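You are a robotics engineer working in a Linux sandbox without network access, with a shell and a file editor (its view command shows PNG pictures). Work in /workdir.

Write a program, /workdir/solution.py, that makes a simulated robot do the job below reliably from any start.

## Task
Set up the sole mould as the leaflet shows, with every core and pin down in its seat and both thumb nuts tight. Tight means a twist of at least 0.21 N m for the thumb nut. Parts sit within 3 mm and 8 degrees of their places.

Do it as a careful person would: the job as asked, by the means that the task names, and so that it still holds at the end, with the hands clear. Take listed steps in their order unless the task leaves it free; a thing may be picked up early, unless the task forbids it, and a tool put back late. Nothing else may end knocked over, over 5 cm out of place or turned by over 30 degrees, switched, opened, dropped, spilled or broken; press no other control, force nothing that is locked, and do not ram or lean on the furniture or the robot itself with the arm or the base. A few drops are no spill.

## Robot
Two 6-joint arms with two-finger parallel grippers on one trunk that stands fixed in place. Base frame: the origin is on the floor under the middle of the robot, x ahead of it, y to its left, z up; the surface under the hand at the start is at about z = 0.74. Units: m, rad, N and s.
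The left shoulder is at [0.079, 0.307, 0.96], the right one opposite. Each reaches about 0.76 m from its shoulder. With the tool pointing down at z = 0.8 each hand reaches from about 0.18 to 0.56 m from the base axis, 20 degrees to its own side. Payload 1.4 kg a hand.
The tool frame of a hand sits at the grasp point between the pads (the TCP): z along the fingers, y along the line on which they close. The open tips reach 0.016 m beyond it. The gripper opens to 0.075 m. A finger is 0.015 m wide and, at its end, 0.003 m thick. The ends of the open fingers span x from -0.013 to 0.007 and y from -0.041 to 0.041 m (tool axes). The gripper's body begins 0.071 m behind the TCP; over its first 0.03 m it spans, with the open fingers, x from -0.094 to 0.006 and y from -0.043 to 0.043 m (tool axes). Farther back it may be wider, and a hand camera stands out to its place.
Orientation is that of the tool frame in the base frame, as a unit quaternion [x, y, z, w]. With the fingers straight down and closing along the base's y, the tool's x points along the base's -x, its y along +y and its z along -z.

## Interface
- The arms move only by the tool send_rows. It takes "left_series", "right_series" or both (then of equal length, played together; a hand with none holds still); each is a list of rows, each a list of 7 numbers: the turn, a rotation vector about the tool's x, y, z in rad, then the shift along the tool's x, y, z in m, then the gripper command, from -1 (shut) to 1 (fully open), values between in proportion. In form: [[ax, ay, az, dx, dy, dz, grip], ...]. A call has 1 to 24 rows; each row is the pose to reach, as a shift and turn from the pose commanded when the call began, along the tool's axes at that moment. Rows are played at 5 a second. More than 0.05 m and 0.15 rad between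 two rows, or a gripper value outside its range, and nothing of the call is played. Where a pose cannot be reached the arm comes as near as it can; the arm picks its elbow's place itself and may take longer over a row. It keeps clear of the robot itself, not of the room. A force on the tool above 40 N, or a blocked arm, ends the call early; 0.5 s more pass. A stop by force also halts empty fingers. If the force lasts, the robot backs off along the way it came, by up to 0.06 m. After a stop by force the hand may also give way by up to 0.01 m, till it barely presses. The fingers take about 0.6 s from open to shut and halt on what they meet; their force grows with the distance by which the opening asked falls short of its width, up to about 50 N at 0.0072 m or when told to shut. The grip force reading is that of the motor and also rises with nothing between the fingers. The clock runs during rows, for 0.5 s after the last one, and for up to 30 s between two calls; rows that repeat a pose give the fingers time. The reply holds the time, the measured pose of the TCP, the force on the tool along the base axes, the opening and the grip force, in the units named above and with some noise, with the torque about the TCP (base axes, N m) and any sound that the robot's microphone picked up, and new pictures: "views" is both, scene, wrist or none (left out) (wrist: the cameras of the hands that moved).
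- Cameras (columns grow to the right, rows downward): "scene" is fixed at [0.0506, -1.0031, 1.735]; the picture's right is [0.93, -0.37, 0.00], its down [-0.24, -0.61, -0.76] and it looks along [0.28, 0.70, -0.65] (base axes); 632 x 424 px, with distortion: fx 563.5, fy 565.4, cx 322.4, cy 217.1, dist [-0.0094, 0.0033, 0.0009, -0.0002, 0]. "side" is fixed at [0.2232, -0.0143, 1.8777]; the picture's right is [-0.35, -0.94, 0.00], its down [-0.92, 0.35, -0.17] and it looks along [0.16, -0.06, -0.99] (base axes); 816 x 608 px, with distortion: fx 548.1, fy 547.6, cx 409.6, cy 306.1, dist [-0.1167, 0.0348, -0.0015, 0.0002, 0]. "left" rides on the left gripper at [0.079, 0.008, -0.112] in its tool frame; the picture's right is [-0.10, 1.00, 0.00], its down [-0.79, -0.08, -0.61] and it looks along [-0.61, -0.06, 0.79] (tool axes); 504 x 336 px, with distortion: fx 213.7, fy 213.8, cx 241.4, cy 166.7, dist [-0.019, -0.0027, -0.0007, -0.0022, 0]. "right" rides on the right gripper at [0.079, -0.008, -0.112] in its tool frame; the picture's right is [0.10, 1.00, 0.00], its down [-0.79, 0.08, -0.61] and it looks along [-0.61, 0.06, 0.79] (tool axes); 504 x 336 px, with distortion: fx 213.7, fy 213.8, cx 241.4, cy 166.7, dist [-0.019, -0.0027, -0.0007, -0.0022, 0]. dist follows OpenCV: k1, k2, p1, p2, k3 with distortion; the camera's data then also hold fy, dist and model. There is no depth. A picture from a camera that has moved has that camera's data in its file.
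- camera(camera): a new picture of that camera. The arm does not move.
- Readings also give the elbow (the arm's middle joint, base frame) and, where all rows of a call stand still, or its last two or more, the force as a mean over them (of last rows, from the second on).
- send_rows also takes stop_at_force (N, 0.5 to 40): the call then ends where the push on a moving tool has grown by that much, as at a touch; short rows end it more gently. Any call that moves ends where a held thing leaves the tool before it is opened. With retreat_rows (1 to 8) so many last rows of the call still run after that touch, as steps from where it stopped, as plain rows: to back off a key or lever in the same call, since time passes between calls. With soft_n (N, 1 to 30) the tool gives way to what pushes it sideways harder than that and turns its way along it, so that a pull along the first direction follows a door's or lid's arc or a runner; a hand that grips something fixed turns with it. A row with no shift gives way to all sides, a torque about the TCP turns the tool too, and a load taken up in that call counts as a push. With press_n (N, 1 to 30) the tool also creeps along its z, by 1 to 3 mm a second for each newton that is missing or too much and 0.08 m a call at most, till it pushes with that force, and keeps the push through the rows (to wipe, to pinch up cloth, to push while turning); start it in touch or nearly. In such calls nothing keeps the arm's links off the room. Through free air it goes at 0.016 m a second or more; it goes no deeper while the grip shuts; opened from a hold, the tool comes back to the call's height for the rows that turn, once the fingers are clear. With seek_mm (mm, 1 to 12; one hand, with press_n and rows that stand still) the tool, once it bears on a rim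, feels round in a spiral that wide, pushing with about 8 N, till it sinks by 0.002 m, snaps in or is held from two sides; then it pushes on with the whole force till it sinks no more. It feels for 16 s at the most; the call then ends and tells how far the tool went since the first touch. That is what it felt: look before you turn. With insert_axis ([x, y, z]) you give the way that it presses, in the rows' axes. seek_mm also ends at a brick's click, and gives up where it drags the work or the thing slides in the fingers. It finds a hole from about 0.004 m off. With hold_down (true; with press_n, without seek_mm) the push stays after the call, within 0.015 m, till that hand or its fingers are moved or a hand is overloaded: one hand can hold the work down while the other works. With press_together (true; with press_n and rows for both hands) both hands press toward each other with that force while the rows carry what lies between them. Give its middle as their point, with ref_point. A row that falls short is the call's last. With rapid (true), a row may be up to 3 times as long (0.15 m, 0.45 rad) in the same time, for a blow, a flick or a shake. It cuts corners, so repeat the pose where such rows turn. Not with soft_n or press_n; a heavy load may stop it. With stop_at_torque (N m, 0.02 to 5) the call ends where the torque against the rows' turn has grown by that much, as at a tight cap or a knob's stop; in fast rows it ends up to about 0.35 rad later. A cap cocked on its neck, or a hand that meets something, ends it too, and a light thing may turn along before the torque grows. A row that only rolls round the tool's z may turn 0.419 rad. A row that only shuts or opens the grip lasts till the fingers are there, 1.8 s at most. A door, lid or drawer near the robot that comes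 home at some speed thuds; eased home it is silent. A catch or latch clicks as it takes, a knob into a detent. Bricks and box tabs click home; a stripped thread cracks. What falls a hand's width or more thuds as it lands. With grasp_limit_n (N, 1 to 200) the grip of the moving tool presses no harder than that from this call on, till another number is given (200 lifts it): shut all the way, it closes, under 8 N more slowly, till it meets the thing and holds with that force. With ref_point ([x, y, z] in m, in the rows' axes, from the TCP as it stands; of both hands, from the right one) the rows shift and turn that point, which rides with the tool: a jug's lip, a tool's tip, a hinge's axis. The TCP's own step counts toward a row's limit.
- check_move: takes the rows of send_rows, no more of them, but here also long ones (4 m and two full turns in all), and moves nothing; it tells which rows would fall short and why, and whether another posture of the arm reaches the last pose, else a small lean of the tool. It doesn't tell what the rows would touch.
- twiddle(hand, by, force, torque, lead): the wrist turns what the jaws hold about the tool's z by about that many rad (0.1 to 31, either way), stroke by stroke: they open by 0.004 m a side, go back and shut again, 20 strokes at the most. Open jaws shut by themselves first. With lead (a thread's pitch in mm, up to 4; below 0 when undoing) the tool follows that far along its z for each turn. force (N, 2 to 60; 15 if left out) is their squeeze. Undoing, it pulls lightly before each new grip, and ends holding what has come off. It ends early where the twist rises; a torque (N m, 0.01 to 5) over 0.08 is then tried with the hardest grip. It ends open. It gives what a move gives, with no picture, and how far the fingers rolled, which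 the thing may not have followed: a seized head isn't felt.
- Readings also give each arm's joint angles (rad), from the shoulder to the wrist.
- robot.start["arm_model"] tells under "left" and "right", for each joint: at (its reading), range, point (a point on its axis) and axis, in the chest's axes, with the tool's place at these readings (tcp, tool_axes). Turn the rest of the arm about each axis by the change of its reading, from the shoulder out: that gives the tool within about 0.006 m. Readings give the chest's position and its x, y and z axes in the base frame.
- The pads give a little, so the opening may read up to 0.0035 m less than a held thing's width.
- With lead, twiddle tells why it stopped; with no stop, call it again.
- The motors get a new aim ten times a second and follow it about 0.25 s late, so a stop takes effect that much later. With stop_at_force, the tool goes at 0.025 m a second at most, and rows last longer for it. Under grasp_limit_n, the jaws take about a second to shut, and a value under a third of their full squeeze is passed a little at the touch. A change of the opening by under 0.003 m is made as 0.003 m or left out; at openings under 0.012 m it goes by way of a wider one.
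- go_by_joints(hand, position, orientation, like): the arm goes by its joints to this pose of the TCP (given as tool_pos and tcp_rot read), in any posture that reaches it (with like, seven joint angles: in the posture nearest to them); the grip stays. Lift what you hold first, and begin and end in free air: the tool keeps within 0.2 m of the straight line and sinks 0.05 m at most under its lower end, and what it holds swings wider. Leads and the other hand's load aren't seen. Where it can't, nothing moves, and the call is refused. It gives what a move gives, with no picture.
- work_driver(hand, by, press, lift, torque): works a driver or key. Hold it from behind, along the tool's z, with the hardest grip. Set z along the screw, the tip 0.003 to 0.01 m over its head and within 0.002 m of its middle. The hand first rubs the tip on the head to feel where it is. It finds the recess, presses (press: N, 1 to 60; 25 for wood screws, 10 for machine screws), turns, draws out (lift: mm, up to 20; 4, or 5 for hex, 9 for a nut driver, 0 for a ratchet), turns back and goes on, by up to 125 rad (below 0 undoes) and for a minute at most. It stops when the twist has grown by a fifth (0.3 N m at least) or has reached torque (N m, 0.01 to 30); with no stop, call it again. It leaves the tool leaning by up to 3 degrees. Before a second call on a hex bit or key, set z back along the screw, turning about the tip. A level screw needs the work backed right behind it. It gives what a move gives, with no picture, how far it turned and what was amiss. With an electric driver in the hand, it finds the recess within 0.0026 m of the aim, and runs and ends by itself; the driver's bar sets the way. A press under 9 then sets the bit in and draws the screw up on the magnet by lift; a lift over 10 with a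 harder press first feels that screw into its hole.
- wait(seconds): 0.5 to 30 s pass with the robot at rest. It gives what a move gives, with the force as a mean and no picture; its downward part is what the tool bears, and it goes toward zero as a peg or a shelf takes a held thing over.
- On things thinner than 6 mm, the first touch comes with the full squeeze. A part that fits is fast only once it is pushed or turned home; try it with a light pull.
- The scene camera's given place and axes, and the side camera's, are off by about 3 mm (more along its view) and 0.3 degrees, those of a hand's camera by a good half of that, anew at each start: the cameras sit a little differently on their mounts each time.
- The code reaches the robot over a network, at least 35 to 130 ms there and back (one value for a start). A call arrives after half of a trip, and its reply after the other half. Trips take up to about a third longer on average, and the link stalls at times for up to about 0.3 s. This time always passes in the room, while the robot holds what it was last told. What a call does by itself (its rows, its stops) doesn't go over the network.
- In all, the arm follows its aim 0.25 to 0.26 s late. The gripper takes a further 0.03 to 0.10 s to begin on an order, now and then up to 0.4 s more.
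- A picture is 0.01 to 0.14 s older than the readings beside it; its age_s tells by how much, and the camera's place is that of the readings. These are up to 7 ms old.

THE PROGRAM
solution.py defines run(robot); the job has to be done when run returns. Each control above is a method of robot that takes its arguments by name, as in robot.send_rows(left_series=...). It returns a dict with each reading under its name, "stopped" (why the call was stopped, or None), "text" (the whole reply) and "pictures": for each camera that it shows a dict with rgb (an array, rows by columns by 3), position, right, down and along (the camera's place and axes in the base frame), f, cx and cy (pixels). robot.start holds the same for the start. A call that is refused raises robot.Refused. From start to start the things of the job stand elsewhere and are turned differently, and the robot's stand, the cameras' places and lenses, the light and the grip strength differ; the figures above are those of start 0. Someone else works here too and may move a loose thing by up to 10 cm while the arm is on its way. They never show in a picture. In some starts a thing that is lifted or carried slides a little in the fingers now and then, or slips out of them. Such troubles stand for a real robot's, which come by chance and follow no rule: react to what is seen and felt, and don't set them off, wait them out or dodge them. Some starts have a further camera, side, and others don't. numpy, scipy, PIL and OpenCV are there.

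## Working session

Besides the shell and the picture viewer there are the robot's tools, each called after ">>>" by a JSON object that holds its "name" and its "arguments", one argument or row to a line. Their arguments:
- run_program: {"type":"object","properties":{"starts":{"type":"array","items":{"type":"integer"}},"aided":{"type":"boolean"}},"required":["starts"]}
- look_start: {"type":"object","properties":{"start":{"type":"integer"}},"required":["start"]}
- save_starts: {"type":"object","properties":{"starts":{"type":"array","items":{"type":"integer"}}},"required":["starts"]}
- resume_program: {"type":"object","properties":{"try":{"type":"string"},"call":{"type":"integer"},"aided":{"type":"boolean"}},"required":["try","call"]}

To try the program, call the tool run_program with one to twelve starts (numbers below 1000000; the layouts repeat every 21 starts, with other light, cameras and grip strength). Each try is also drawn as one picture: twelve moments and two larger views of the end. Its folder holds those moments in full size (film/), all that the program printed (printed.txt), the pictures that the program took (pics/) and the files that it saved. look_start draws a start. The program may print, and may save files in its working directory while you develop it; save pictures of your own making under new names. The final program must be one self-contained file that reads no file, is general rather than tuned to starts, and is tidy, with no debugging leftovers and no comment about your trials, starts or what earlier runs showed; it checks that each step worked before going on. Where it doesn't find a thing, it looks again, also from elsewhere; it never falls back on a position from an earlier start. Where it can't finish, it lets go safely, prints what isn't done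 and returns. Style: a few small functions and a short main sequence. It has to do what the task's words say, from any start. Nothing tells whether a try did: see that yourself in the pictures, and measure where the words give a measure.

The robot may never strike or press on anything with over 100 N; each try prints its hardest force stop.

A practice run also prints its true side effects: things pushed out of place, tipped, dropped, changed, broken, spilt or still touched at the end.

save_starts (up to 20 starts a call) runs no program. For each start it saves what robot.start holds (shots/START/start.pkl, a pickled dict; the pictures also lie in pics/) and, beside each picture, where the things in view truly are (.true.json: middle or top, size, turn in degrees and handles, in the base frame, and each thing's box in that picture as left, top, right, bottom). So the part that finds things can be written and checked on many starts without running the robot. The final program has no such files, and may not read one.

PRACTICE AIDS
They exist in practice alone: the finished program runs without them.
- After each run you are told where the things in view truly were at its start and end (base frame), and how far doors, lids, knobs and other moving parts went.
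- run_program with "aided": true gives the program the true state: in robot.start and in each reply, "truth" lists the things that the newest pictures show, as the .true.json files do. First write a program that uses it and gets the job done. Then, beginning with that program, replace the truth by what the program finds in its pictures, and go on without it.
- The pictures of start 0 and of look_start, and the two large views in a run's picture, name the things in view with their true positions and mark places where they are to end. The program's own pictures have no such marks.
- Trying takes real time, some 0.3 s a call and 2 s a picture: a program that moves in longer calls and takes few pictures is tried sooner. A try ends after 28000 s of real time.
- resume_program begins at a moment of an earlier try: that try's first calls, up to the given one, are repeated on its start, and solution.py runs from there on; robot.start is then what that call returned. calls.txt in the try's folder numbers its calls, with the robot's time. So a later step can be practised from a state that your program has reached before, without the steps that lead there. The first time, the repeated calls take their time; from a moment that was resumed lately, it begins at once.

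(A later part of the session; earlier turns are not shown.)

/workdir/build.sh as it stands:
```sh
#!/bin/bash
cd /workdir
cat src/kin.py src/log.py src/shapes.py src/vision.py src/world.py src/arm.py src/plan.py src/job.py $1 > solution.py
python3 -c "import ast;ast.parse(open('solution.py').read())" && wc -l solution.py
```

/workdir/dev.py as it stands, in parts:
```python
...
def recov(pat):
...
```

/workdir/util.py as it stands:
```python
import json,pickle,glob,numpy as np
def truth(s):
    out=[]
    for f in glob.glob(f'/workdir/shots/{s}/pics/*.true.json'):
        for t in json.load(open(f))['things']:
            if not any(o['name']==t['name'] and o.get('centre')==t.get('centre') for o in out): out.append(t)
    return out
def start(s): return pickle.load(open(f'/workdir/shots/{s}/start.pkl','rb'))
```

```bash
cd /workdir; cat src/arm.py src/plan.py
```

```text
# ---------------------------------------------------------------- moving an arm

STIFFNESS = np.array([80, 80, 80, 10, 10, 10.0])
BAND = np.array([8.5, 14, 19, 21, 18, 14]) / 1000     # how far friction makes a joint trail its aim
BAND_PER_REACH = np.array([0, 0.04, 0, 0, 0, 0])
SAG = np.array([0, -4.5, -4, -1, 0, 0]) / 1000
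BACKLASH = np.array([2, 0.5, 0.5, 1, 1.5, 1]) / 1000
KICK = np.array([2.15, 1.8, 2.0, 1.8, 1.65, 1.95])     # a short kick of so many bands just stirs a joint
KICK_GAIN = np.array([0.3, 0.5, 0.5, 0.25, 0.27, 0.33])
KICK_SCATTER = np.array([2.5, 5, 7, 3, 2, 1.5]) / 1000
WIDEST = 0.075


class Arm:
    """An arm: its readings, the model of their errors, and its moves."""

    def __init__(self, world, hand, slots):
        self.world, self.robot, self.hand, self.slots = world, world.robot, hand, slots
        self.base = LINKS[0] * [1, SIDE[hand], 1]
        self.errors = np.r_[np.zeros(22), -10, np.zeros(6), -3, -1.5, -0.7, -1.3, -2.5, -1.3, np.zeros(6)] / 1000
        self.held = self.grasp = self.origin = None     # the part in the hand, its pose there, and where it came from
        self.jams = []                                  # tool poses at which something was in the way
        self.jaws, self.squeeze, self.play = WIDEST, 200, np.zeros(6)
        start = self.robot.start
        self.q = self.aim = joints_from_reading(hand, start["arm_model"][hand]["at"])
        self.opening = start[hand + "_grip_width"]
        view = View(start["pictures"][hand])
        self.given_mount = inv(forward(hand, self.q)) @ view.T
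        self.mount = true_mount(view, self.given_mount, self.opening)

    def model(self, q, play=0):
        """The true pose of the tool at these readings, and how it depends on the errors: those of the joints,
        the stand and the tool, the play in the gears, and a rest that holds only near the present posture."""
        x = self.errors
        by_joint = np.hstack([np.eye(6), np.diag(np.sin(q)), np.diag(np.cos(q))])
        q = q + by_joint @ x[:18] + play * x[29:35]
        T = forward(self.hand, q)
        J = jacobian(self.hand, q, T[:3, 3])
        A = np.hstack([J @ by_joint, lever(T[:3, 3] - self.base)[:, :5], np.kron(np.eye(2), T[:3, :3]), J * play, np.eye(6)])
        return twist(np.r_[x[18:23], 0], self.base) @ twist(x[35:], T[:3, 3]) @ T @ pose(x[23:26], rot(x[26:29])), A

    @property
    def T(self):
        return self.model(self.q, self.play)[0]

    @property
    def place(self):
        return self.T[:3, 3]

    def tilt_doubt(self):
        A = self.model(self.q)[1][3:5]
        return np.sqrt(np.max(A @ self.world.P[np.ix_(self.slots, self.slots)] @ A.T))

    def solve(self, T):
        """The readings at which the tool truly has this pose."""
        q = inverse(self.hand, T)
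        for _ in range(3):
            q = inverse(self.hand, forward(self.hand, q) @ inv(self.model(q)[0]) @ T)
        return q

    def solve_near(self, T):
        """Like solve, but draws the pose toward the arm's base until it is within reach."""
        inward = (self.base - T[:3, 3]) * [1, 1, 0]
        for share in np.arange(0, 0.3, 0.002):
            q = self.solve(pose(inward * share) @ T)
            if q[2] > Q_MIN[2] + 0.02:
                break
        return np.clip(q, Q_MIN, Q_MAX)

    def band(self, q):
        return BAND + BAND_PER_REACH * np.linalg.norm(forward(self.hand, q)[:2, 3] - self.base[:2])

    def take_reading(self, q):
        keep = np.exp(-np.linalg.norm(q - self.q) / 0.7)
        self.errors[35:] *= keep
        self.world.blur(self.slots[35:], keep, SCATTER * (1 - keep ** 2))
        self.q, self.play = q, np.clip((self.aim - self.rest(q)) / self.band(q), -1, 1)

    def take_reply(self, reply):
        self.take_reading(read_joints(self.hand, reply))
        self.opening = reply[self.hand + "_grip_width"]
        slack = jacobian(self.hand, self.q, self.place) * BACKLASH / 2
        self.world.blur(self.slots[35:], 1, slack @ slack.T)
        note("state", hand=self.hand, q=self.q, aim=self.aim, tool=self.T, rest=self.rest(self.q), held=self.held and self.held.name, opening=self.opening)  # dev

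    def picture(self):
        view = View(self.robot.camera(camera=self.hand)["pictures"][self.hand])
        self.take_reading(inverse(self.hand, view.T @ inv(self.given_mount)))
        view.T = self.T @ self.mount
        view.blocked = hand_mask(view, self.T, self.opening)
        return view

    def rest(self, q, push=0.0):
        """The aim at which the joints just bear the load at q, and push the tool down with some force."""
        tool = forward(self.hand, q)
        torque = -jacobian(self.hand, q, tool[:3, 3])[2] * push
        if self.held:
            torque += jacobian(self.hand, q, (tool @ self.held.local)[:3, 3])[2] * self.held.kind.mass * 9.81
        return q + SAG + torque / STIFFNESS

    def anchor(self):
        """Aims at where the arm stands, so that the commanded pose is known again."""
        self.aim = np.clip(self.q, Q_MIN, Q_MAX)
        T = forward(self.hand, self.aim)
        self.take_reply(self.robot.go_by_joints(hand=self.hand, position=T[:3, 3].tolist(),
                                                orientation=Rotation.from_matrix(T[:3, :3]).as_quat().tolist()))

    def send(self, aims):
        """Plays joint aims, one a row. Tells why the arm was stopped, if it was."""
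        aims = np.clip(aims, Q_MIN - 0.02, Q_MAX)
        note("send", hand=self.hand, aims=aims, q=self.q)  # dev
        for first in range(0, len(aims), 24):
            back = inv(forward(self.hand, self.aim))
            steps = [back @ forward(self.hand, q) for q in aims[first:first + 24]]
            rows = [[*rotvec(D[:3, :3]).tolist(), *D[:3, 3].tolist(), min(2 * float(self.jaws) / WIDEST - 1, 1)] for D in steps]
            reply = self.robot.send_rows(**{self.hand + "_series": rows}, rapid=True, grasp_limit_n=self.squeeze)
            self.aim = aims[first:first + 24][-1]
            self.take_reply(reply)
            if reply["stopped"] or "out of reach" in reply["text"]:
                for arm in self.world.arms:
                    arm.anchor()
                if self.held and "left the tool" in reply["text"]:
                    raise Slip("it slipped out of the fingers")
                return reply["stopped"] or "out of reach"
        return None

    def follow(self, path, push=0.0):
        """Goes through joint angles, with the aim ahead by what friction and load take.
        Friction alone can look like an obstacle, so only a second stop counts."""
        for _ in range(2):
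            aims, way, last = [], np.zeros(6), self.q
            for q in path:
                way, last = np.clip(way + (q - last) / 0.005, -1, 1), q
                aims.append(self.rest(q, push) + way * self.band(q))
            stop = self.send(aims + aims[-1:])
            if not stop:
                return
            path = path[np.argmin(np.linalg.norm(np.array(path) - self.q, axis=1)):]
            if np.abs(path[-1] - self.q).max() < 0.025:
                return
        raise Trouble(stop)

    def swing(self, goal):
        """Goes by the joints, without dipping under the lower end of the way."""
        ends = [forward(self.hand, q)[:3, 3] for q in (self.q, goal)]
        rows = max(np.abs(goal - self.q).max() / 0.16, np.linalg.norm(ends[1] - ends[0]) / 0.028)
        path = [self.q + (goal - self.q) * share for share in eased(rows)]
        for q in path:
            place = forward(self.hand, q)[:3, 3]
            q[1] += max(0, min(ends[0][2], ends[1][2]) - place[2]) / min(jacobian(self.hand, q, place)[2, 1], -0.2)
        self.follow(path)

    def glide(self, T, step=0.012, push=0.0):
        """Takes the tool to a pose along a straight line."""
        start = self.T
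        motion = difference(T, start)
        rows = max(np.linalg.norm(motion[:3]) / step, np.linalg.norm(motion[3:]) / 0.15)
        self.follow([self.solve_near(twist(motion * share, start[:3, 3]) @ start) for share in eased(rows)], push)

    def nudge(self, dq, extra):
        """Moves joints by less than their friction band, with a short kick."""
        rest, band = self.rest(self.q), np.sign(dq) * self.band(self.q)
        self.send([rest - 0.8 * band, rest + KICK * band + dq / KICK_GAIN + extra, rest - 0.8 * band, rest + dq / 2])

    def wiggle(self, T, push):
        """Presses toward a pose, with the joints rocking so that they don't stick."""
        q = self.solve(T)
        aim = self.rest(q, push) + np.clip((q - self.q) / 0.005, -1, 1) * self.band(q)
        rock = [BAND * [1, 0, 1, 1, 1, 1] * np.cos(k * np.pi / 2 + np.array([0, 0, 1.5, 1.5, 0, 1])) for k in range(8)]
        self.send([*(aim + np.array(rock)), aim])

    def set_jaws(self, opening, squeeze=200):
        self.jaws, self.squeeze = opening, squeeze
        self.send([self.rest(self.q)] * 4)


def eased(rows):
    """Shares of a way that starts and ends gently."""
    count = int(rows) + 3
    return 0.5 - 0.5 * np.cos(np.pi * np.arange(1, count + 1) / count)


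# ---------------------------------------------------------------- choosing grips and viewpoints

PAD = np.array([0.0005, 0, 0.008])
LEANS = np.r_[1:40:3, 40:47:1.5] * DEG
CARRY = TABLE + 0.1
HOVER = 0.005


@dataclass
class Carry:
    """A way to move a part with one grip."""
    cost: float = np.inf
    arm: Arm = None
    grip: tuple = None
    opening: float = WIDEST     # of the jaws as they come down
    hold: np.ndarray = None     # the pose of the tool on the part
    goal: Thing = None          # the seat that the part ends in


def heading_to(arm, place):
    return np.arctan2(*(place - arm.base)[1::-1])


def grip_frame(kind, grip):
    return flat(*grip[:2], (kind.tips + kind.layers[0].top) / 2, grip[2])


def hold_pose(kind, grip, lean, deep=1.0, up=UP):
    """The pose of the tool on a part, given which of the part's directions points up.
    On a part that has to be turned back the fingertips stay a little short."""
    frame, R = grip_frame(kind, grip), tool_turn(0, lean)
    x, _, z = up @ frame[:3, :3]
    under = (frame[2, 3] - kind.tips) * deep + (FINGER[1:5] @ R[2]).min()
    return frame @ pose(R=rot([0, np.arctan2(x, z), 0])) @ pose([-R[0] @ (PAD + UP * 0.0035 * (z < 0.5)), 0, -under], R)


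@lru_cache
def hand_points(opening):
    """Points on the fingers, the gripper's body and the camera, in the tool frame."""
    finger = np.vstack([np.linspace(a, b, 8) for a, b in zip(FINGER, np.roll(FINGER, -1, 0))]) + [0, opening / 2, 0]
    body = [(x, y, -0.069 - 0.22 * x) for x, y in product(np.linspace(-0.094, 0.006, 8), np.linspace(0, 0.047, 5))]
    camera = list(product([0.06, 0.08, 0.109], np.linspace(0, 0.032, 5), [-0.086, -0.11, -0.135]))
    half = np.vstack([finger, body, camera])
    return np.vstack([half, half * [1, -1, 1]])


def is_clear(tool, heights, opening):
    points = apply(tool, hand_points(opening))
    return np.all(points[:, 2] > height_at(heights, points) + 0.001)


def strain(arm, tool, heights, opening, lift=0.0):
    """How awkward it is to reach a tool pose and to lift from there; infinite where the hand would touch something."""
    if leeway(inverse(arm.hand, pose((arm.base - tool[:3, 3]) * 0.04) @ tool)) < -0.02 or not is_clear(tool, heights, opening):
        return np.inf
    room = leeway(arm.solve(pose(UP * lift) @ tool))
    jams = sum(np.linalg.norm(difference(tool, jam) / np.repeat([0.03, 0.3], 3)) < 1 for jam in arm.jams)
    return 0.05 / (room + 0.02) ** 2 + jams if room > 0.02 else np.inf


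def slant(tool):
    return ((np.arccos(-tool[2, 2]) + 0.2) / 0.6) ** 2 / 2


def setting_strain(arm, goal, hold, heights, width):
    return slant(goal.T @ hold) + strain(arm, goal.T @ hold, heights, width + 0.01, min(goal.kind.depth, 0.02) + HOVER)


def turned(seat, turn):
    return replace(seat, local=seat.local @ flat(yaw=turn))


def carries(arm, start, goal, heights, lean, deep, slack):
    """The ways for an arm to take a part from a pose to a seat, with the fingers at one lean, so deep and so far open."""
    kind, up, takes = goal.kind, start[2, :3], []
    for grip in kind.grips:
        if abs(up[1] * np.cos(grip[2]) - up[0] * np.sin(grip[2])) < 0.55:
            hold, opening = hold_pose(kind, grip, lean, deep, up), min(grip[3] + slack, WIDEST)
            cost = strain(arm, start @ hold, heights, opening)
            if cost < 3:
                takes.append(Carry(cost / 2 + slant(start @ hold) + 10 * (1 - deep), arm, grip, opening, hold))
    for rank, way in enumerate(sorted(takes, key=lambda way: way.cost)):
        for turn in TURNS if kind.round and rank < 2 else [0]:
            end, dislike = turned(goal, turn), (3 if kind is STAMP and up[2] > 0.99 else 0.05) * (turn != 0)
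            if abs((end.T @ way.hold)[2, 1]) < 0.1:
                yield replace(way, goal=end, cost=way.cost + dislike + setting_strain(arm, end, way.hold, heights, way.grip[3]))


def best_carry(world, start, goal, heights):
    """The least awkward way to take a part from a pose to a seat. The grip is shallow or cramped only if it has to be."""
    best, leans = Carry(), LEANS if start[2, 2] > 0.7 else np.r_[LEANS, -LEANS]
    for room in ((1.0, 0.018), (0.65, 0.018), (0.3, 0.018), (0.6, 0.008)):
        if best.cost > 8:
            ways = [way for arm, lean in product(world.arms, leans) for way in carries(arm, start, goal, heights, lean, *room)]
            best = min([best, *ways], key=lambda way: way.cost)
    return best


def clear_spot(world, heights):
    """A free place on the table in front of the plate, where both arms reach."""
    room = cv2.distanceTransform(np.uint8(heights < TABLE + 0.001), cv2.DIST_L2, 5) * CELL
    wish = [world.plate.place[0] - 0.225, 0]
    cost = np.linalg.norm(GRID - wish, axis=2) - 3 * np.minimum(room, 0.085)
    return GRID[np.unravel_index(np.argmin(cost), cost.shape)]


def stops(world, part, heights, stance):
    """Seats where a part may be left in a stance, to be taken up with another grip.
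    Over the table a hand can't lean far enough to change the stance, so the part is left to tip the last bit."""
    if part.hole and stance == 0:
        return [part.hole]
    tilt = (90 * stance + 11 * (stance < stance_of(part.T))) * DEG
    yaws = TURNS[::3] if np.sin(tilt) > 0.1 else [0] if part.kind.round else TURNS[[0, 2, -2, 4, -4]]
    spot = flat(*clear_spot(world, heights), TABLE, yaw_of(world.plate.T))
    return [Thing(part.name, part.kind, None, spot @ flat(yaw=yaw) @ part.kind.tilted(tilt)) for yaw in yaws]


def plan_carry(world, part, seat):
    """The next carry that brings a part toward its seat; one that has fallen over is first turned back."""
    heights, stance = world.heights([part]), stance_of(part.T)
    goals = stops(world, part, heights, stance - 1) if stance else [seat]

    def onward(start):
        return min((best_carry(world, start, goal, heights) for goal in goals), key=lambda way: way.cost)

    best = onward(part.T)
    for stop in stops(world, part, heights, stance) if best.cost > 4 + 4 * stance else []:
        first = best_carry(world, part.T, stop, heights)
        cost = 0.3 * first.cost + onward(stop.T).cost + 1 if first.arm else np.inf
        if cost < best.cost:
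            best = replace(first, cost=cost)
    return best


def viewpoint(arm, point, distance, bearing):
    """Joint angles from which a hand's camera sees a point: from above, or else at a slant along a bearing."""
    found, aim = [(np.inf, None)], arm.mount[:3, :3] @ [0, -0.15, 1]
    wish = -UP if bearing is None else tool_turn(heading_to(arm, point) + bearing * DEG, 32 * DEG)[:, 2]
    for heading, lean in product(np.arange(-150, 151, 15) * DEG, np.arange(-35, 30, 7) * DEG):
        R = tool_turn(heading, lean)
        tool = pose(point - R @ (aim * distance + arm.mount[:3, 3]), R)
        tool[2, 3] = max(tool[2, 3], CARRY)
        q = inverse(arm.hand, tool)
        if leeway(q) > 0.12 and tool[0, 3] > 0.28 and tool[1, 3] * SIDE[arm.hand] > -0.15:
            found.append((0.05 * abs(q[5]) - wish @ R @ aim, q))
    return min(found, key=lambda view: view[0])[1]
```

```bash
cd /workdir; cat src/job.py
```

```text
# ---------------------------------------------------------------- finding things

def rise(arm, height=CARRY):
    if arm.place[2] < height - 0.015:
        arm.glide(pose(UP * (height - arm.place[2])) @ arm.T)


def park(arm):
    home = inverse(arm.hand, pose([0.3, 0.42 * SIDE[arm.hand], TABLE + 0.19], tool_turn(0, 0)))
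    if np.abs(arm.q - home).max() > 0.1:
        rise(arm)
        arm.swing(home)


def travel(world, arm, q):
    """Takes an arm to a posture above the things, with the other arm out of its way."""
    for other in world.arms:
        if other is not arm:
            park(other)
    rise(arm)
    arm.swing(q)


def hover_over(world, arm, tool, height=CARRY):
    travel(world, arm, arm.solve_near(pose(UP * (height - tool[2, 3])) @ tool))


def views_of(world, point, distance, bearings):
    """Takes the nearer hand's camera round a point, and gives the views that it gets to."""
    arm, views = nearer_arm(world, point), []
    postures = [viewpoint(arm, np.r_[point[:2], TABLE + 0.02], distance, bearing) for bearing in bearings]
    arm.jaws = WIDEST
    for q in dict.fromkeys(tuple(q) for q in postures if q is not None):
        travel(world, arm, np.array(q))
        views.append(world.look(arm)[0])
    return views


def survey(world, point, things, bearing=None):
    """Looks over the table round a point, and searches the picture for those things whose place isn't known."""
    arm = nearer_arm(world, point)
    for view, thing in product(views_of(world, point, 0.28, [bearing]), things):
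        for T in world.detect(view, thing, arm.tilt_doubt(), 0.45)[:5] if thing.local is None else []:
            world.put(thing, T, 0.01)
            if not (thing.kind.twin and may_be_twin(view, thing.kind, T)) and world.sight(arm, view, thing, world.covers(view)):
                break
            thing.local = None


def examine(world, part, point, spots):
    """Looks at a point from three sides. Tells how a fallen part lies round there or in one of the spots, if it does."""
    kind, layers, found = part.kind, [*part.kind.layers, *part.kind.marks], [(20, None)]
    views, heights = views_of(world, point, 0.17 + kind.rim[:, 1].max(), (-95, 0, 95)), world.heights()
    resting = [T for view in views for T in world.detect(view, part, 0.003, 0.4)[:8]]
    leaning = [triangulate(views, layers, T) for T in resting if len(views) > 1]
    leaning = [T for T in leaning if 0.003 < apply(T, kind.middle)[2] - height_at(heights, apply(T, kind.middle)) < 0.035]
    options = [(spot, 0) for spot in spots] + [(replace(part, local=T), 0) for T in resting] + [(replace(part, local=T), 0.12) for T in leaning]
    for spot, handicap in options if views else []:
        floor = (world.floor(spot.place) - 0.001) * kind.round
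        fits = [match(view, layers, spot.T, PLANAR * [0.003, 0.003, 0.05], floor) for view in views]
        scores = np.array([score - np.sum((T[:3, 3] - spot.place) ** 2) / 0.012 ** 2 for score, _, T in fits]) - kind.match - handicap
        note("option", thing=part.name, T=spot.T, spot=spot.parent and spot.parent.name, scores=scores, lengths=np.array([f[1] for f in fits]) / 1000, free=handicap)  # dev
        if np.median(scores) > -0.08:
            found.append(((scores + 0.1) @ [length for _, length, _ in fits], spot))
    return max(found, key=lambda find: find[0])[1]


def hints(world, thing):
    """Places to look for a thing: where it was, where the fixed cameras suggest, and all over the table."""
    if thing.last is not None:
        yield thing.last
    for name in sorted(set(world.robot.start["pictures"]) - set(SIDE), reverse=True):
        view = View(world.robot.camera(camera=name)["pictures"][name])
        yield from (T[:3, 3] for T in world.detect(view, thing, 0.005, np.inf)[:1])
    yield from np.array(list(product([0.62, 0.4], [0.28, 0, -0.36])))


def nearer_arm(world, place):
    return min(world.arms, key=lambda arm: np.linalg.norm(arm.base[:2] - place[:2]))


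def locate(world, thing):
    """Finds a thing that stands on the table."""
    for bearing in (None, -60, 60):
        for point in hints(world, thing):
            survey(world, point, [thing], bearing)
            if thing.known:
                return
    raise Missing("it is nowhere to be seen")


def locate_fallen(world, part, spots):
    """Finds a part that may have fallen, maybe into one of the spots. A find counts once it has been seen from close by."""
    for point in hints(world, part):
        spot = examine(world, part, point, spots)
        if spot and np.linalg.norm(spot.place[:2] - point[:2]) > 0.05:
            spot = examine(world, part, spot.place, spots)
        if spot:
            world.put(part, spot.T)
            part.parent, part.local = spot.parent, spot.local
            note("found", thing=part.name, T=spot.T, spot=spot.parent and spot.parent.name)  # dev
            return
    raise Missing("it is nowhere to be seen")


def calibrate(world, arm):
    """Looks at the plate from several sides, to learn the errors of an arm."""
    side, count = SIDE[arm.hand], 0
    for x, y, z, heading, lean in [(-10, 3, 15, -20, 0), (-6, 3, 10, 75, -15), (-2, 2, 9, -20, 35), (-8, 5, 10, -120, -10)]:
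        place = world.plate.place + np.array([x, y * side, z]) / 100 + UP * PLATE_TOP
        travel(world, arm, arm.solve_near(pose(place, tool_turn(heading * side * DEG, lean * DEG))))
        count += world.plate in world.look(arm)[1]
    if count < 2:
        raise Trouble(f"the {arm.hand} hand doesn't see the plate")


def get_bearings(world):
    for arm in world.arms:
        arm.anchor()
    locate(world, world.plate)
    for arm in world.arms[::-1]:
        calibrate(world, arm)
        survey(world, np.array([0.55, 0.33 * SIDE[arm.hand]]), world.things)


# ---------------------------------------------------------------- taking and setting down

def best_step(J, error):
    """The joint steps that leave the least error, given how unsure a step of each joint is."""
    options = []
    for chosen in map(np.array, product((0, 1), repeat=6)):
        A = J * chosen
        dq = np.linalg.solve(A.T @ A + np.eye(6) / 0.1 ** 2, A.T @ error)
        options.append((np.sum((error - A @ dq) ** 2) + np.sum((A * KICK_SCATTER) ** 2) / 2 + 9e9 * (not chosen.any()), dq))
    return min(options, key=lambda option: option[0])[1]


def trim(arm, measure, weights, tries=12):
    """Nudges an arm until the weighted error that measure gives is within one, or at least not far from that."""
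    extra = np.zeros((2, 6))
    for left in range(tries, -1, -1):
        point, error = measure()
        note("trim", error=error, weighted=weights @ error)  # dev
        if np.abs(weights @ error).max() < max(1, 3 - left / 2):
            return
        dq = best_step(weights @ jacobian(arm.hand, arm.q, point), weights @ error)
        dq = np.clip(dq, np.minimum(Q_MIN - arm.q, 0), np.maximum(Q_MAX - arm.q, 0))
        before, way = arm.q, (np.int32(dq > 0), np.arange(6))
        if np.abs(dq).max() > 0.03:
            dq *= min(1, 0.15 / np.abs(dq).max())
            arm.follow([before + dq * share for share in eased(0)])
        else:
            arm.nudge(dq, extra[way] * (dq != 0))
            note("nudge", dq=dq, got=arm.q - before, extra=extra[way] * (dq != 0), hand=arm.hand, q=before, held=arm.held and arm.held.name)  # dev
            extra[way] += np.clip((dq - (arm.q - before)) / KICK_GAIN / 2, -0.01, 0.01) * (dq != 0)
    arm.anchor()
    arm.jams.append(arm.T)
    raise Trouble("the hand can't be lined up")


def confirm(world, arm, part):
    """Makes sure with a hand's camera that a part still lies where it did.
    One that has been lost and found again at the same place is only hard to see from here."""
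    carrier = part.parent or part
    if carrier not in world.look(arm)[1] and (carrier.last is None or np.linalg.norm(carrier.last - carrier.place) > 0.008):
        carrier.lose()
        raise Trouble("it is not where it was")


def squared(grasp, frame):
    """The pose of a part in the tool, once the jaws have centred the frame of its grip and set it square."""
    now = grasp @ frame
    return twist(np.r_[0, -now[1, 3], 0, np.cross(now[:3, 1], [0, 1, 0])], now[:3, 3]) @ grasp


def take(world, part, carry):
    """Grips a part and lifts it."""
    arm = carry.arm
    arm.jaws, tool = carry.opening, part.T @ carry.hold
    hover_over(world, arm, tool)
    for height in (0.028, 0):
        confirm(world, arm, part)
        arm.glide(pose(UP * height) @ part.T @ carry.hold)

    def measure():
        confirm(world, arm, part)
        return arm.place, difference(part.T @ carry.hold, arm.T)

    axes = np.array([np.cross(tool[:3, 1], UP), tool[:3, 1], UP])
    trim(arm, measure, np.kron(np.eye(2), axes) / np.array([[0.0025, 0.0025, 0.002, 0.025, 0.03, 0.04]]).T, 10)
    arm.set_jaws(0)
    part.handled = True
    if abs(arm.opening - carry.grip[3]) > 0.005:
        part.lose()
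        arm.set_jaws(carry.opening)
        raise Trouble("the jaws didn't close on it")
    world.look(arm)
    arm.held, arm.origin, arm.grasp = part, replace(part), squared(inv(arm.T) @ part.T, grip_frame(part.kind, carry.grip))
    if part.parent is world.rack:
        world.put(world.rack, world.rack.T, 0.003)
    part.parent, part.local = arm, arm.grasp
    note("took", thing=part.name, local=part.local)  # dev
    arm.glide(pose(UP * 0.025) @ arm.T, 0.004)
    check_hold(world, arm)
    rise(arm, CARRY + 0.01)


def check_hold(world, arm, slides=()):
    """Looks at the things round a hand, and at how its part sits in the fingers. Tells whether it sits as it did."""
    part = arm.held
    view, _ = world.look(arm)
    if arm.opening < 0.004:
        raise Slip("it slipped out of the fingers")
    before = arm.T @ arm.grasp
    T, share = settle(view, part.kind, before, world.floor(part.place), slides)
    slid = bool(slides) and before[2, 3] - T[2, 3] > 0.002
    note("inhand", thing=part.name, share=share, by=difference(T, before))  # dev
    if share > 0.35 and (slid or not part.kind.round):
        part.local = inv(arm.T) @ T
        if slid:
            arm.grasp = part.local
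            note("slid", thing=part.name, near=0, far=share, by=difference(T, before))  # dev
    return share > 0.5 and not slid


def bring(world, arm, goal):
    """Carries the held part to above its goal, keeping it on this side of the plate's far edge."""
    part, plate = arm.held, world.plate.T
    rise(arm, CARRY + 0.01)
    beyond = apply(inv(plate) @ part.T, part.kind.rim)[:, 1].max() - 0.125
    if beyond > 0:
        arm.glide(pose(-plate[:3, 1] * beyond) @ arm.T, 0.02)
    hover_over(world, arm, goal.T @ inv(part.local), CARRY + 0.01)


def let_go(arm):
    arm.held = None
    arm.set_jaws(arm.opening + 0.012)
    rise(arm)


def lay_down(world, arm, goal):
    """Sets the held part on the table. Unless it stands upright, it may roll and has to be found again."""
    part = arm.held
    check_hold(world, arm, SLIDES)
    arm.glide(pose(UP * 0.012) @ goal.T @ inv(part.local))
    arm.glide(pose(UP * -0.003) @ goal.T @ inv(part.local), 0.004)
    world.put(part, twist(PLANAR @ PLANAR.T @ difference(part.T, goal.T), goal.place) @ goal.T)
    let_go(arm)
    if goal.T[2, 2] < 0.999:
        part.lose()


# ---------------------------------------------------------------- seating a part

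SLIDES = (-0.003, -0.006, -0.009)


def lead_error(part, seat, height=0.0):
    """The leading point of a held part, and how it has to move to stand so high over its seat."""
    lead = pose(part.kind.lead)
    now = part.T @ lead
    return now[:3, 3], difference(pose(UP * height) @ seat.T @ lead, now)


def gap(T, seat):
    """How far a part at a pose stands above its seat, where it does most."""
    return (apply(T, seat.kind.rim) - apply(seat.T, seat.kind.rim))[:, 2].max()


def sits_in(world, view, seat):
    """Tells whether a picture shows a part down in a seat."""
    T, share = settle(view, seat.kind, seat.T, world.floor(seat.place) + 0.002, (0.004, 0.008, 0.012))
    note("sits", thing=seat.name, share=share, gap=gap(T, seat))  # dev
    return share > 0.42 and gap(T, seat) < 0.0025


def enter(world, arm, seat):
    """Lines the held part up over its seat and lowers it by the shoulder alone, so that no other joint can jump."""
    part, depth = arm.held, seat.kind.depth
    arc = jacobian(arm.hand, arm.solve(seat.T @ inv(part.local)), apply(seat.T, part.kind.lead + UP * depth))[:3, 1]
    shear = np.eye(6)
    shear[:2, 2] = -arc[:2] / arc[2]

    def measure():
        check_hold(world, arm)
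        point, error = lead_error(part, seat, depth)
        return point, error + np.r_[arc / arc[2] * HOVER, 0, 0, 0]

    arm.glide(pose(arc / arc[2] * HOVER + UP * depth) @ seat.T @ inv(part.local))
    yaw = 0.1 if part.kind.round else 0.008 if depth > 0.02 else 0.02
    trim(arm, measure, shear / np.array([[0.0006, 0.0006, 0.0035, 0.025, 0.025, yaw]]).T, 15)
    fall = lead_error(part, seat, depth - 0.007)[1][2]
    arm.follow([arm.q + np.eye(6)[1] * fall / arc[2] * share for share in eased(2)], 0.5)


def press_home(world, arm, seat):
    """Works the held part down into its seat. Tells whether it got there."""
    part = arm.held
    note("lowered", thing=part.name, error=lead_error(part, seat)[1])  # dev
    for push in (2, 5, 8):
        arm.wiggle(pose(UP * lead_error(part, seat)[1][2]) @ arm.T, push)
        check_hold(world, arm)
        error = lead_error(part, seat)[1]
        note("pushed", thing=part.name, error=error, gap=gap(part.T, seat))  # dev
        if gap(part.T, seat) < 0.0025 and np.linalg.norm(error[:2]) < 0.003:
            return True
        if gap(part.T, seat) > seat.kind.depth - 0.002:
            break
    return False


def insert(world, arm, seat):
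    """Puts the held part down in its seat and lets go."""
    part = arm.held
    for farther in (0, 1, -1, 2, -2) if part.kind.round else (0, 0, 0):
        if not check_hold(world, arm, SLIDES) and part.kind.mass > 0.25:
            raise Trouble("it has shifted in the fingers")
        if farther:  # the camera can hardly tell how far off a small part is
            part.local = pose((arm.grasp - arm.mount)[:3, 3] * farther / 100) @ arm.grasp
        enter(world, arm, seat)
        if press_home(world, arm, seat):
            part.parent, part.local = seat.parent, seat.local
            let_go(arm)
            if not sits_in(world, world.look(arm)[0], seat):
                part.lose()
                raise Trouble("it doesn't sit in its seat")
            return
        arm.glide(pose(UP * 0.03) @ arm.T, 0.006)
    raise Trouble("it doesn't go into its seat")


def deliver(world, arm, goal):
    bring(world, arm, goal)
    (lay_down if goal.parent is None else insert)(world, arm, goal)


def flat_hand(world, arm, part, length, leans, tip):
    """Finds how to lay a hand on its side, with the lower fingertip at a place by a part, and to draw it back.
    Gives the pose of the tool on the part and the way that it points; both are None where the arm falls short."""
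    heights, body, ways = world.heights([part]), part.body, [(np.inf, None, None)]
    for lean, side, turn in product(leans, (1, -1), (0, 15 * DEG)):
        heading = heading_to(arm, part.place) - side * turn
        R, away = tool_turn(heading, lean) @ rot(UP * side * np.pi / 2), rot(UP * heading)[:, 0]
        ahead, height = tip(((body - body.mean(0)) @ away).max())
        lower = np.array([PAD[0], (arm.jaws / 2 + 0.002) * np.sign(-R[2, 1]), 0.015])
        tool = pose(np.r_[body.mean(0)[:2], height] + away * ahead - R @ lower, R)
        short = np.linalg.norm(arm.model(arm.solve_near(tool))[0][:3, 3] - tool[:3, 3])
        if short < 0.005 and all(is_clear(pose(UP * 0.002 - away * length * k) @ tool, heights, arm.jaws) for k in (0, 0.5, 1)):
            ways.append((lean + 100 * short - 0.1 * side * SIDE[arm.hand], inv(part.T) @ tool, away))
    return min(ways, key=lambda way: way[0])[1:]


def drag(world, part):
    """Draws a part that no grip reaches nearer: hooked by its far edge, or else pinched by its near rim."""
    arm, top = nearer_arm(world, part.place), part.body[:, 2].max()
    arm.jaws, length = 0, np.linalg.norm((part.place - arm.base)[:2]) - (0.48 if stance_of(part.T) else 0.6)
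    hold, away = flat_hand(world, arm, part, length, np.arange(50, 71, 4) * DEG, lambda radius: (radius + 0.009, top - 0.004))
    pinch = hold is None and part.kind is NUT and stance_of(part.T) != 1
    if pinch:
        arm.jaws, length = 0.022, 0.05
        hold, away = flat_hand(world, arm, part, length, [66 * DEG], lambda radius: (0.006 - radius, TABLE))
    if hold is None or length < 0.03:
        raise Trouble("no grip reaches it")
    note("drag", lean=np.arccos(-hold[2, 2]) / DEG, pinch=pinch)  # dev

    def move(back, up, push=0.0):
        arm.glide(pose(UP * up - away * back) @ part.T @ hold, 0.008, push)

    hover_over(world, arm, part.T @ hold)
    confirm(world, arm, part)
    move(0.012 * pinch, 0.025)
    world.look(arm)
    move(0.012 * pinch, 0.01)
    move(0.012 * pinch, -0.002, 1.5)
    if pinch:
        move(0, -0.002, 1)
        arm.set_jaws(0, 8)
        move(length, 0.002)
        arm.set_jaws(0.022)
        move(length + 0.015, 0.002)
    else:
        move(length, -0.002, 1.5 + 15 * part.kind.mass)
    part.local = pose(-away * length) @ part.T
    part.lose()


# ---------------------------------------------------------------- turning the nuts

PITCH = 0.00125
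SWEEP = 92 * DEG
NUT_DOWN = PLATE_TOP + RING_TOP
TWIST, TIGHT = 0.55, 0.35   # N m: what the wrist tries, and what the nut has to withstand of it


def withstands_twist(arm):
    """Twists the nut between the jaws in small steps, and tells whether it no longer gives."""
    twists = []
    for _ in range(6):
        before = arm.q[5]
        arm.send([arm.rest(arm.q) + np.eye(6)[5] * (BAND + TWIST / STIFFNESS)] * 3)
        note("twist", turned=arm.q[5] - before, lag=arm.aim - arm.q)  # dev
        twists.append(TWIST - (arm.q[5] - before) * STIFFNESS[5])
        if twists[-1] < TIGHT / 2:
            return False
    return np.mean(twists[1:]) > TIGHT


def tighten(world, nut):
    """Spins a nut down its stud, stroke by stroke with a light grip, and then twists it tight."""
    arm = nearer_arm(world, nut.place)
    outward, down = heading_to(arm, nut.place), replace(nut, local=flat(*nut.local[:2, 3], NUT_DOWN))

    def tool(turn):
        return pose(down.place - UP * 0.001) @ hold_pose(NUT, (0, 0, outward + turn), 13 * DEG)

    def stroke(end, push=0.0):
        start = np.angle(complex(arm.T[1, 1], -arm.T[0, 1]) * np.exp(-1j * outward))
        arm.follow([arm.solve_near(tool(start + (end - start) * share)) for share in eased(abs(end - start) / 0.26)], push)

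    def measure():
        world.look(arm)
        return arm.place, difference(tool(SWEEP), arm.T)

    arm.jaws = 0.043
    hover_over(world, arm, tool(SWEEP))
    for height in (0.03, 0):
        world.look(arm)
        arm.glide(pose(UP * height) @ tool(SWEEP))
    for _ in range(20):
        trim(arm, measure, np.diag(1 / np.array([0.003, 0.003, 0.002, 0.04, 0.04, 0.3])), 7)
        arm.set_jaws(0)
        if arm.opening < 0.02:
            nut.lose()
            let_go(arm)
            raise Trouble("it has come off its stud")
        tight = withstands_twist(arm)
        if not tight:
            arm.set_jaws(0, 12)
            stroke(-SWEEP, 1)
        note("stroke", torque=(arm.aim - arm.q - BAND)[5] * STIFFNESS[5], opening=arm.opening)  # dev
        arm.set_jaws(0.043)
        nut.local = flat(*nut.local[:2, 3], max(nut.local[2, 3] - PITCH * SWEEP / np.pi, NUT_DOWN))
        if tight:
            break
        stroke(SWEEP)
    rise(arm)
    if not (tight and sits_in(world, world.look(arm)[0], down)):
        raise Trouble("it doesn't get tight")


# ---------------------------------------------------------------- the job


def advance(world, part, seat):
    """Takes a part one step toward its seat."""
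    if part.parent in world.arms:
        return deliver(world, part.parent, part.parent.origin)
    if part.local is None and part.handled:
        return locate_fallen(world, part, [spot for spot in (part.hole, seat) if spot and spot.known])
    if not part.known:
        return locate(world, part.parent or part)
    carry = plan_carry(world, part, seat)
    if not carry.arm:
        return drag(world, part)
    note("plan", thing=part.name, hand=carry.arm.hand, grip=carry.grip, hold=carry.hold, cost=carry.cost, final=carry.goal.parent is world.plate)  # dev
    take(world, part, carry)
    deliver(world, carry.arm, carry.goal)


def fill(world, seat):
    """Brings a part to a seat, and begins anew where a step goes amiss."""
    loose = [part for part in world.parts if part.kind is seat.kind and part.parent is not world.plate]
    part, why = min(loose, key=lambda part: part.place[0] if part.known else np.inf), "it can't be brought within reach"
    for _ in range(24):
        try:
            if part.parent is not world.plate:
                advance(world, part, seat)
            if part.parent is world.plate:
                return tighten(world, part) if part.kind is NUT else None
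        except (Trouble, world.robot.Refused) as trouble:
            note("trouble", thing=part.name, text=str(trouble))  # dev
            why = trouble
            if isinstance(trouble, Missing):
                break
            if isinstance(trouble, Slip) and part.parent in world.arms:
                part.parent.held = None
                part.lose()
    raise Trouble(why)


def clear_away(world):
    """Puts back what a hand still holds and takes both hands out of the way."""
    for arm in world.arms:
        with suppress(Trouble, world.robot.Refused):
            if arm.held:
                deliver(world, arm, arm.origin)
        with suppress(Trouble, world.robot.Refused):
            if arm.held:
                deliver(world, arm, Thing("", None, None, flat(*clear_spot(world, world.heights()), TABLE, yaw_of(arm.held.T))))
        with suppress(Trouble, world.robot.Refused):
            park(arm)


def run(robot):
    robot = logged(robot)  # dev
    world = World(robot)
    to_do = list(world.seats)
    try:
        get_bearings(world)
        while to_do:
            fill(world, to_do[0])
            to_do.pop(0)
        print("The mould is set up.")
    except (Trouble, robot.Refused) as trouble:
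        print(f"Stopped at the {to_do[0].name}: {trouble}. Not done: {', '.join(seat.name for seat in to_do)}.")
    clear_away(world)
```

```bash
cd /workdir; cat exp/e9.py; python3 - <<'E'
exec(open('dev.py').read())
recov('018')
E
```

```text
def run(robot):
    global take, tighten
    robot = logged(robot)
    world = World(robot)
    get_bearings(world)
    if not world.parts[11].known:
        locate(world, world.parts[11])
    rng = np.random.default_rng(int(abs(world.plate.place[0]) * 1e9) % 100000)
    real_take, drops = take, [None]
    tighten = lambda world, part: None

    def take(world, part, carry):
        how, drops[0] = drops[0], None
        if how == "flip":
            heights = world.heights([part])
            spot = flat(*clear_spot(world, heights) + rng.uniform(-0.01, 0.01, 2), TABLE + 0.05)
            ways = [best_carry(world, part.T, Thing(part.name, part.kind, None, spot @ flat(yaw=y) @ part.kind.tilted(115 * DEG)), heights) for y in TURNS[::3]]
            way = min(ways, key=lambda w: w.cost)
            carry, how = (way, how) if way.arm else (carry, "ring")
        real_take(world, part, carry)
        arm = carry.arm
        if how == "flip":
            hover_over(world, arm, carry.goal.T @ inv(part.local), CARRY + 0.01)
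            arm.glide(carry.goal.T @ inv(part.local))
        if how == "ring":
            ring = world.parts[11]
            at = apply(ring.T, ring.kind.rim)
            at = at[np.argmin(np.linalg.norm(at - part.place, axis=1))]
            arm.glide(pose(np.r_[(at - part.place)[:2] + rng.uniform(-0.008, 0.008, 2), -0.04]) @ arm.T)
        if how == "here":
            arm.glide(twist(np.r_[rng.uniform(-0.01, 0.01, 2), rng.uniform(-0.03, 0.0), rng.uniform(-0.15, 0.15, 3)], arm.place) @ arm.T)
        if how == "plate":
            hover_over(world, arm, pose(np.r_[rng.uniform(-0.03, 0.0), rng.uniform(-0.03, 0.03), 0]) @ carry.goal.T @ inv(part.local))
        if how:
            arm.held = None
            arm.set_jaws(WIDEST)
            raise Slip("dropped")

    for k, how in ((0, "flip"), (1, "ring"), (2, "flip"), (4, "here"), (6, "here"), (7, "plate"), (10, "here"), (12, "plate")):
        drops[0] = how
        try:
            fill(world, world.seats[k])
            print(world.seats[k].name, "done")
        except Trouble as t:
            print(world.seats[k].name, "FAILED", t)
            clear_away(world)
018_start2 |34 plan l28F|46 too|51 
  heel dropped|58 FOUND  t1/0 [0 -0 0]|58 plan l27F|66 too|76 low|84 plan l1|88 not where it was|91 plan l4|99 too|108 plan r16F|117 too|127 low|132 plan l45F|143 too|148 
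  left toe dropped|155 FOUND  t18/17 [-1 1 0]|155 plan l27|163 too|172 plan l45F|180 too|190 low|199 plan r40F|207 too|212 
  stamp dropped|218 FOUND  t0/0 [0 1 1]|218 plan r1|226 too|236 low|241 plan r40F|249 too|259 low|264 plan r43F|274 too|279 
  strap dropped|285 FOUND  t90/90 [-0 -0 0]|285 plan r-44|289 not where it was|296 FOUND  t90/90 [-1 0 0]|296 plan r-44|304 too|318 low|323 plan r43F|333 too|345 low|350 plan r37F|358 too|363 
  strap dropped|370 FOUND  t0/0 [-1 0 0]|370 plan r40F|381 too|389 low|394 plan r28F|402 too|407 
  bush dropped|413 FOUND  t90/90 [-0 0 0]|413 plan r-44|421 not where it was|428 FOUND  t90/90 [0 -0 0]|428 plan r-44|438 too|452 low|459 plan r28F|467 too|475 low|480 plan r22F|488 too|493 
  right ring dropped|506 FOUND  t6/6 [0 0 -0]|506 plan r28F|514 too|524 low
018_start6 |30 plan l28F|38 too|43 
  heel dropped|50 FOUND  t23/21 [-0 -1 1]|50 plan l28F|60 too|68 low|77 plan l1|85 too|90 
  heel dropped|97 FOUND  t0/0 [1 -1 -0]|97 plan l1|105 too|114 plan r16F|123 too|128 it slipped out o|141 FOUND  t180/180 [-0 1 -1]|141 plan l170|149 too|164 FOUND  t180/180 [-0 -0 -1]|164 plan l-137|172 too|188 FOUND  t90/90 [-0 -0 0]|188 plan r91|198 too|213 FOUND  t90/90 [1 -1 0]|213 plan r89|221 too|236 FOUND  t90/90 [-1 1 0]|236 plan r53|246 too|262 FOUND  t180/180 [-1 0 -1]|262 plan r-137|271 too|287 FOUND  t90/90 [1 -1 0]|287 plan r89|296 too|311 FOUND  t90/90 [-1 1 0]|311 plan r53|319 too|335 FOUND  t0/0 [1 -1 -0]|335 plan r16F|346 too|356 low|365 plan l45F|374 too|379 
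  left toe dropped|386 FOUND  t1/0 [-0 0 1]|386 plan l44F|396 too|418 low|427 plan r40F|439 too|444 
  stamp dropped|450 FOUND  t90/90 [-1 1 1]|450 plan r-89|458 too|474 FOUND  t90/90 [-1 0 -0]|474 plan r-45|483 too|497 low|502 plan r1|512 too|522 low|527 plan r40F|535 too|551 low|556 plan r42F|564 too|569 
  strap dropped|575 FOUND  t0/0 [-0 -0 0]|575 plan r42F|583 too|595 low|600 plan r37F|614 too|619 
  strap dropped|625 FOUND  t0/0 [-1 -1 0]|625 plan r37F|637 too|649 low|654 plan r28F|672 too|677 
  bush dropped|683 FOUND  t40/41 [-1 -0 -0]|683 no grip reaches |684 plan r22F|694 too|699 
  right ring dropped|753 FOUND  t7/7 [-0 0 -0]|753 plan r26F|763 too|777 low
018_start8 |27 plan l25F|31 not where it was|34 plan l25F|44 too|54 low|59 plan l1|67 too|72 
  heel dropped|79 FOUND  t30/30 [0 -0 -1]|79 plan l-14|89 too|98 plan r16F|107 too|119 low|128 plan l42F|136 too|141 
  left toe dropped|148 FOUND  t19/18 [-0 -0 -0]|148 plan l43F|156 too|168 low|173 plan r40F|182 too|187 
  stamp dropped|199 FOUND  t90/90 [1 0 1]|199 plan r91|207 too|222 FOUND  t90/90 [-0 0 1]|222 plan r-45|230 too|242 low|247 plan r1|255 too|267 low|272 plan r40F|280 too|288 low|293 plan r43F|303 too|308 
  strap dropped|364 nowhere to be se|365 plan r37F|373 too|378 
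  strap dropped|384 FOUND  t0/0 [0 -0 0]|384 plan l37F|399 too|411 low|416 plan r28F|427 too|432 
  bush dropped|438 FOUND  t40/41 [-0 0 -0]|438 plan r43F|444 not where it was|451 FOUND  t40/40 [0 0 -0]|451 plan r43F|459 too|469 low|508 plan r22F|516 too|521 
  right ring dropped|575 nowhere to be se
018_start12 |31 plan l28F|39 too|44 
  heel dropped|51 FOUND  t2/0 [1 -0 -1]|51 plan l27F|59 too|75 low|84 plan l1|92 too|97 
  heel dropped|110 FOUND  t180/180 [-1 -0 -1]|110 plan l179|118 too|134 FOUND  t180/180 [-0 -1 -1]|134 plan l-137|145 too|161 FOUND  t90/90 [-0 1 0]|161 plan r91|173 too|188 FOUND  t90/90 [-0 0 0]|188 plan r53|198 too|214 FOUND  t0/0 [-0 0 -0]|214 plan r10F|227 too|239 low|244 plan l45F|253 too|258 
  left toe dropped|265 FOUND  t18/19 [-0 -0 0]|265 plan l44F|273 too|289 low|298 plan r31F|306 too|311 
  stamp dropped|323 FOUND  t90/90 [-0 -1 1]|323 plan r-89|339 too|354 FOUND  t90/90 [-1 1 -0]|354 plan r-45|362 too|372 low|377 plan r1|387 too|397 low|402 plan r31F|410 too|422 low|427 plan r40F|437 too|442 
  strap dropped|448 FOUND  t0/0 [0 0 0]|448 plan r40F|456 too|470 low|475 plan r34F|485 too|490 
  strap dropped|497 FOUND  t90/90 [0 -1 0]|497 plan r-45|500 not where it was|507 FOUND  t90/90 [0 -1 0]|507 plan r-45|518 too|532 low|537 plan r34F|551 too|569 low|574 plan r25F|588 too|593 
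  bush dropped|599 FOUND  t0/0 [-0 -0 0]|599 plan r25F|607 too|619 low|624 plan r19F|638 too|643 
  right ring dropped|649 FOUND  t6/6 [-0 -0 -0]|649 plan r22F|659 too|669 low
018_start17 |30 plan l25F|38 too|43 
  heel dropped|50 FOUND  t1/0 [0 0 -0]|50 plan l24F|58 too|70 low|75 plan r34F|85 too|90 
  heel dropped|99 FOUND  t0/0 [1 0 -0]|99 plan r37F|109 too|119 low|124 plan l42F|135 too|140 
  left toe dropped|147 FOUND  t2/0 [0 0 1]|147 plan l42F|155 too|165 low|176 plan r37F|184 too|189 
  stamp dropped|196 FOUND  t90/90 [-0 -1 1]|196 plan r53|204 too|214 low|219 plan r1|245 too|257 low|264 plan r37F|272 too|282 low|287 plan r42F|295 too|300 
  strap dropped|306 FOUND  t0/0 [-0 -0 0]|306 plan r42F|314 too|328 low|333 plan r37F|341 too|346 
  strap dropped|365 FOUND  t0/0 [1 0 0]|365 plan l37F|374 too|386 low|391 plan r25F|400 too|405 
  bush dropped|411 FOUND  t0/0 [-0 -1 0]|411 plan r25F|419 too|427 low|432 plan r19F|440 too|445 
  right ring dropped|467 FOUND  t8/7 [0 -0 1]|467 plan r20F|475 too|485 low
018_start19 |43 plan l28F|51 too|56 
  heel dropped|69 FOUND  t0/0 [0 -0 -0]|69 plan l28F|73 not where it was|86 FOUND  t0/0 [0 1 -0]|86 plan l28F|94 too|102 low|137 plan l1|139 not where it was|173 plan l1|181 too|190 plan r10F|193 not where it was|200 FOUND  t90/90 [1 4 1]|200 plan r91|203 not where it was|209 FOUND  t96/90 [-4 3 -7]|209 plan r-50|211 not where it was|226 FOUND  t90/90 [0 5 1]|226 plan r91|229 not where it was|235 FOUND  t97/90 [-4 3 -7]|235 plan r-51|237 not where it was|243 FOUND  t90/90 [-2 -1 1]|243 plan l53|252 too|268 FOUND  t0/0 [0 -0 -0]|268 plan r13F|276 too|284 low|289 plan l45F|302 too|307 
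  left toe dropped|314 FOUND  t1/0 [-0 -0 1]|314 plan l44F|322 too|334 low|339 plan r31F|348 too|353 
  stamp dropped|359 FOUND  t90/90 [1 0 -0]|359 no grip reaches |360 plan r40F|368 too|373 
  strap dropped|379 FOUND  t90/90 [0 -1 0]|379 no grip reaches |380 plan r25F|388 too|393 
  bush dropped|399 FOUND  t40/40 [1 0 -0]|399 plan r43F|407 too|419 low|424 plan r19F|432 too|437 
  right ring dropped|443 FOUND  t7/7 [0 0 0]|443 plan r19F|451 too|461 low
018_start29 |27 plan l25F|35 too|40 
  heel dropped|47 FOUND  t25/25 [-0 -0 0]|47 plan l23F|57 too|69 low|74 plan l1|84 too|89 
  heel dropped|96 FOUND  t1/0 [-0 0 -0]|96 plan l1|104 too|113 plan r16F|122 too|132 low|141 plan l42F|149 too|154 
  left toe dropped|161 FOUND  t17/17 [-0 -0 1]|161 plan l44F|169 too|185 low|190 plan r40F|199 too|204 
  stamp dropped|216 FOUND  t90/90 [-1 -1 1]|216 plan r-45|224 too|240 low|245 plan r1|255 too|265 low|270 plan r40F|278 too|288 low|293 plan r43F|301 too|306 
  strap dropped|312 FOUND  t0/0 [1 -0 0]|312 plan r43F|320 too|330 low|335 plan r37F|343 too|348 
  strap dropped|355 FOUND  t90/90 [0 0 0]|355 plan l71|364 too|379 FOUND  t90/90 [-1 -0 0]|379 plan r-45|390 too|406 low|413 plan r37F|423 too|433 low|438 plan r28F|446 too|451 
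  bush dropped|463 FOUND  t111/109 [-0 1 1]|463 plan r-111|468 not where it was|476 FOUND  t111/109 [-0 1 1]|476 plan r-110|485 too|500 FOUND  t90/90 [0 1 0]|500 plan r50|508 too|518 low|523 plan r28F|531 too|543 low|548 plan r22F|556 too|561 
  right ring dropped|567 FOUND  t6/8 [1 -2 1]|567 plan r22F|575 too|583 low
018_start31 |30 plan l22F|38 too|43 
  heel dropped|50 FOUND  t0/0 [0 0 -0]|50 plan l22F|60 too|70 low|87 plan l1|95 too|100 
  heel dropped|107 FOUND  t0/0 [-0 -0 -0]|107 plan l1|115 too|124 plan r13F|133 too|143 low|152 plan l40F|160 too|165 
  left toe dropped|172 FOUND  t1/0 [0 -0 -0]|172 plan l40F|180 too|192 low|201 plan r31F|209 too|214 
  stamp dropped|220 FOUND  t0/0 [1 1 1]|220 plan r1|228 too|238 low|243 plan r31F|251 too|263 low|268 plan r40F|276 too|281 
  strap dropped|293 FOUND  t90/90 [0 -0 0]|293 plan r-47|297 not where it was|304 FOUND  t90/90 [-0 -0 0]|304 plan r-47|312 too|324 low|329 plan r40F|339 too|349 low|354 plan r34F|362 too|367 
  strap dropped|407 nowhere to be se|408 plan r25F|416 too|421 
  bush dropped|427 FOUND  t19/19 [1 0 -0]|427 plan r26F|435 too|451 low|456 plan r19F|464 too|469 
  right ring dropped|475 FOUND  t0/0 [0 -0 0]|475 no grip reaches 
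```

```bash
cd /workdir; cp -r src old/src7; ./build.sh; du -sh runs; df -h . | tail -1
```

```text
1733 solution.py
16G	runs
/dev/vda        252G   20G   62G  24% /
```

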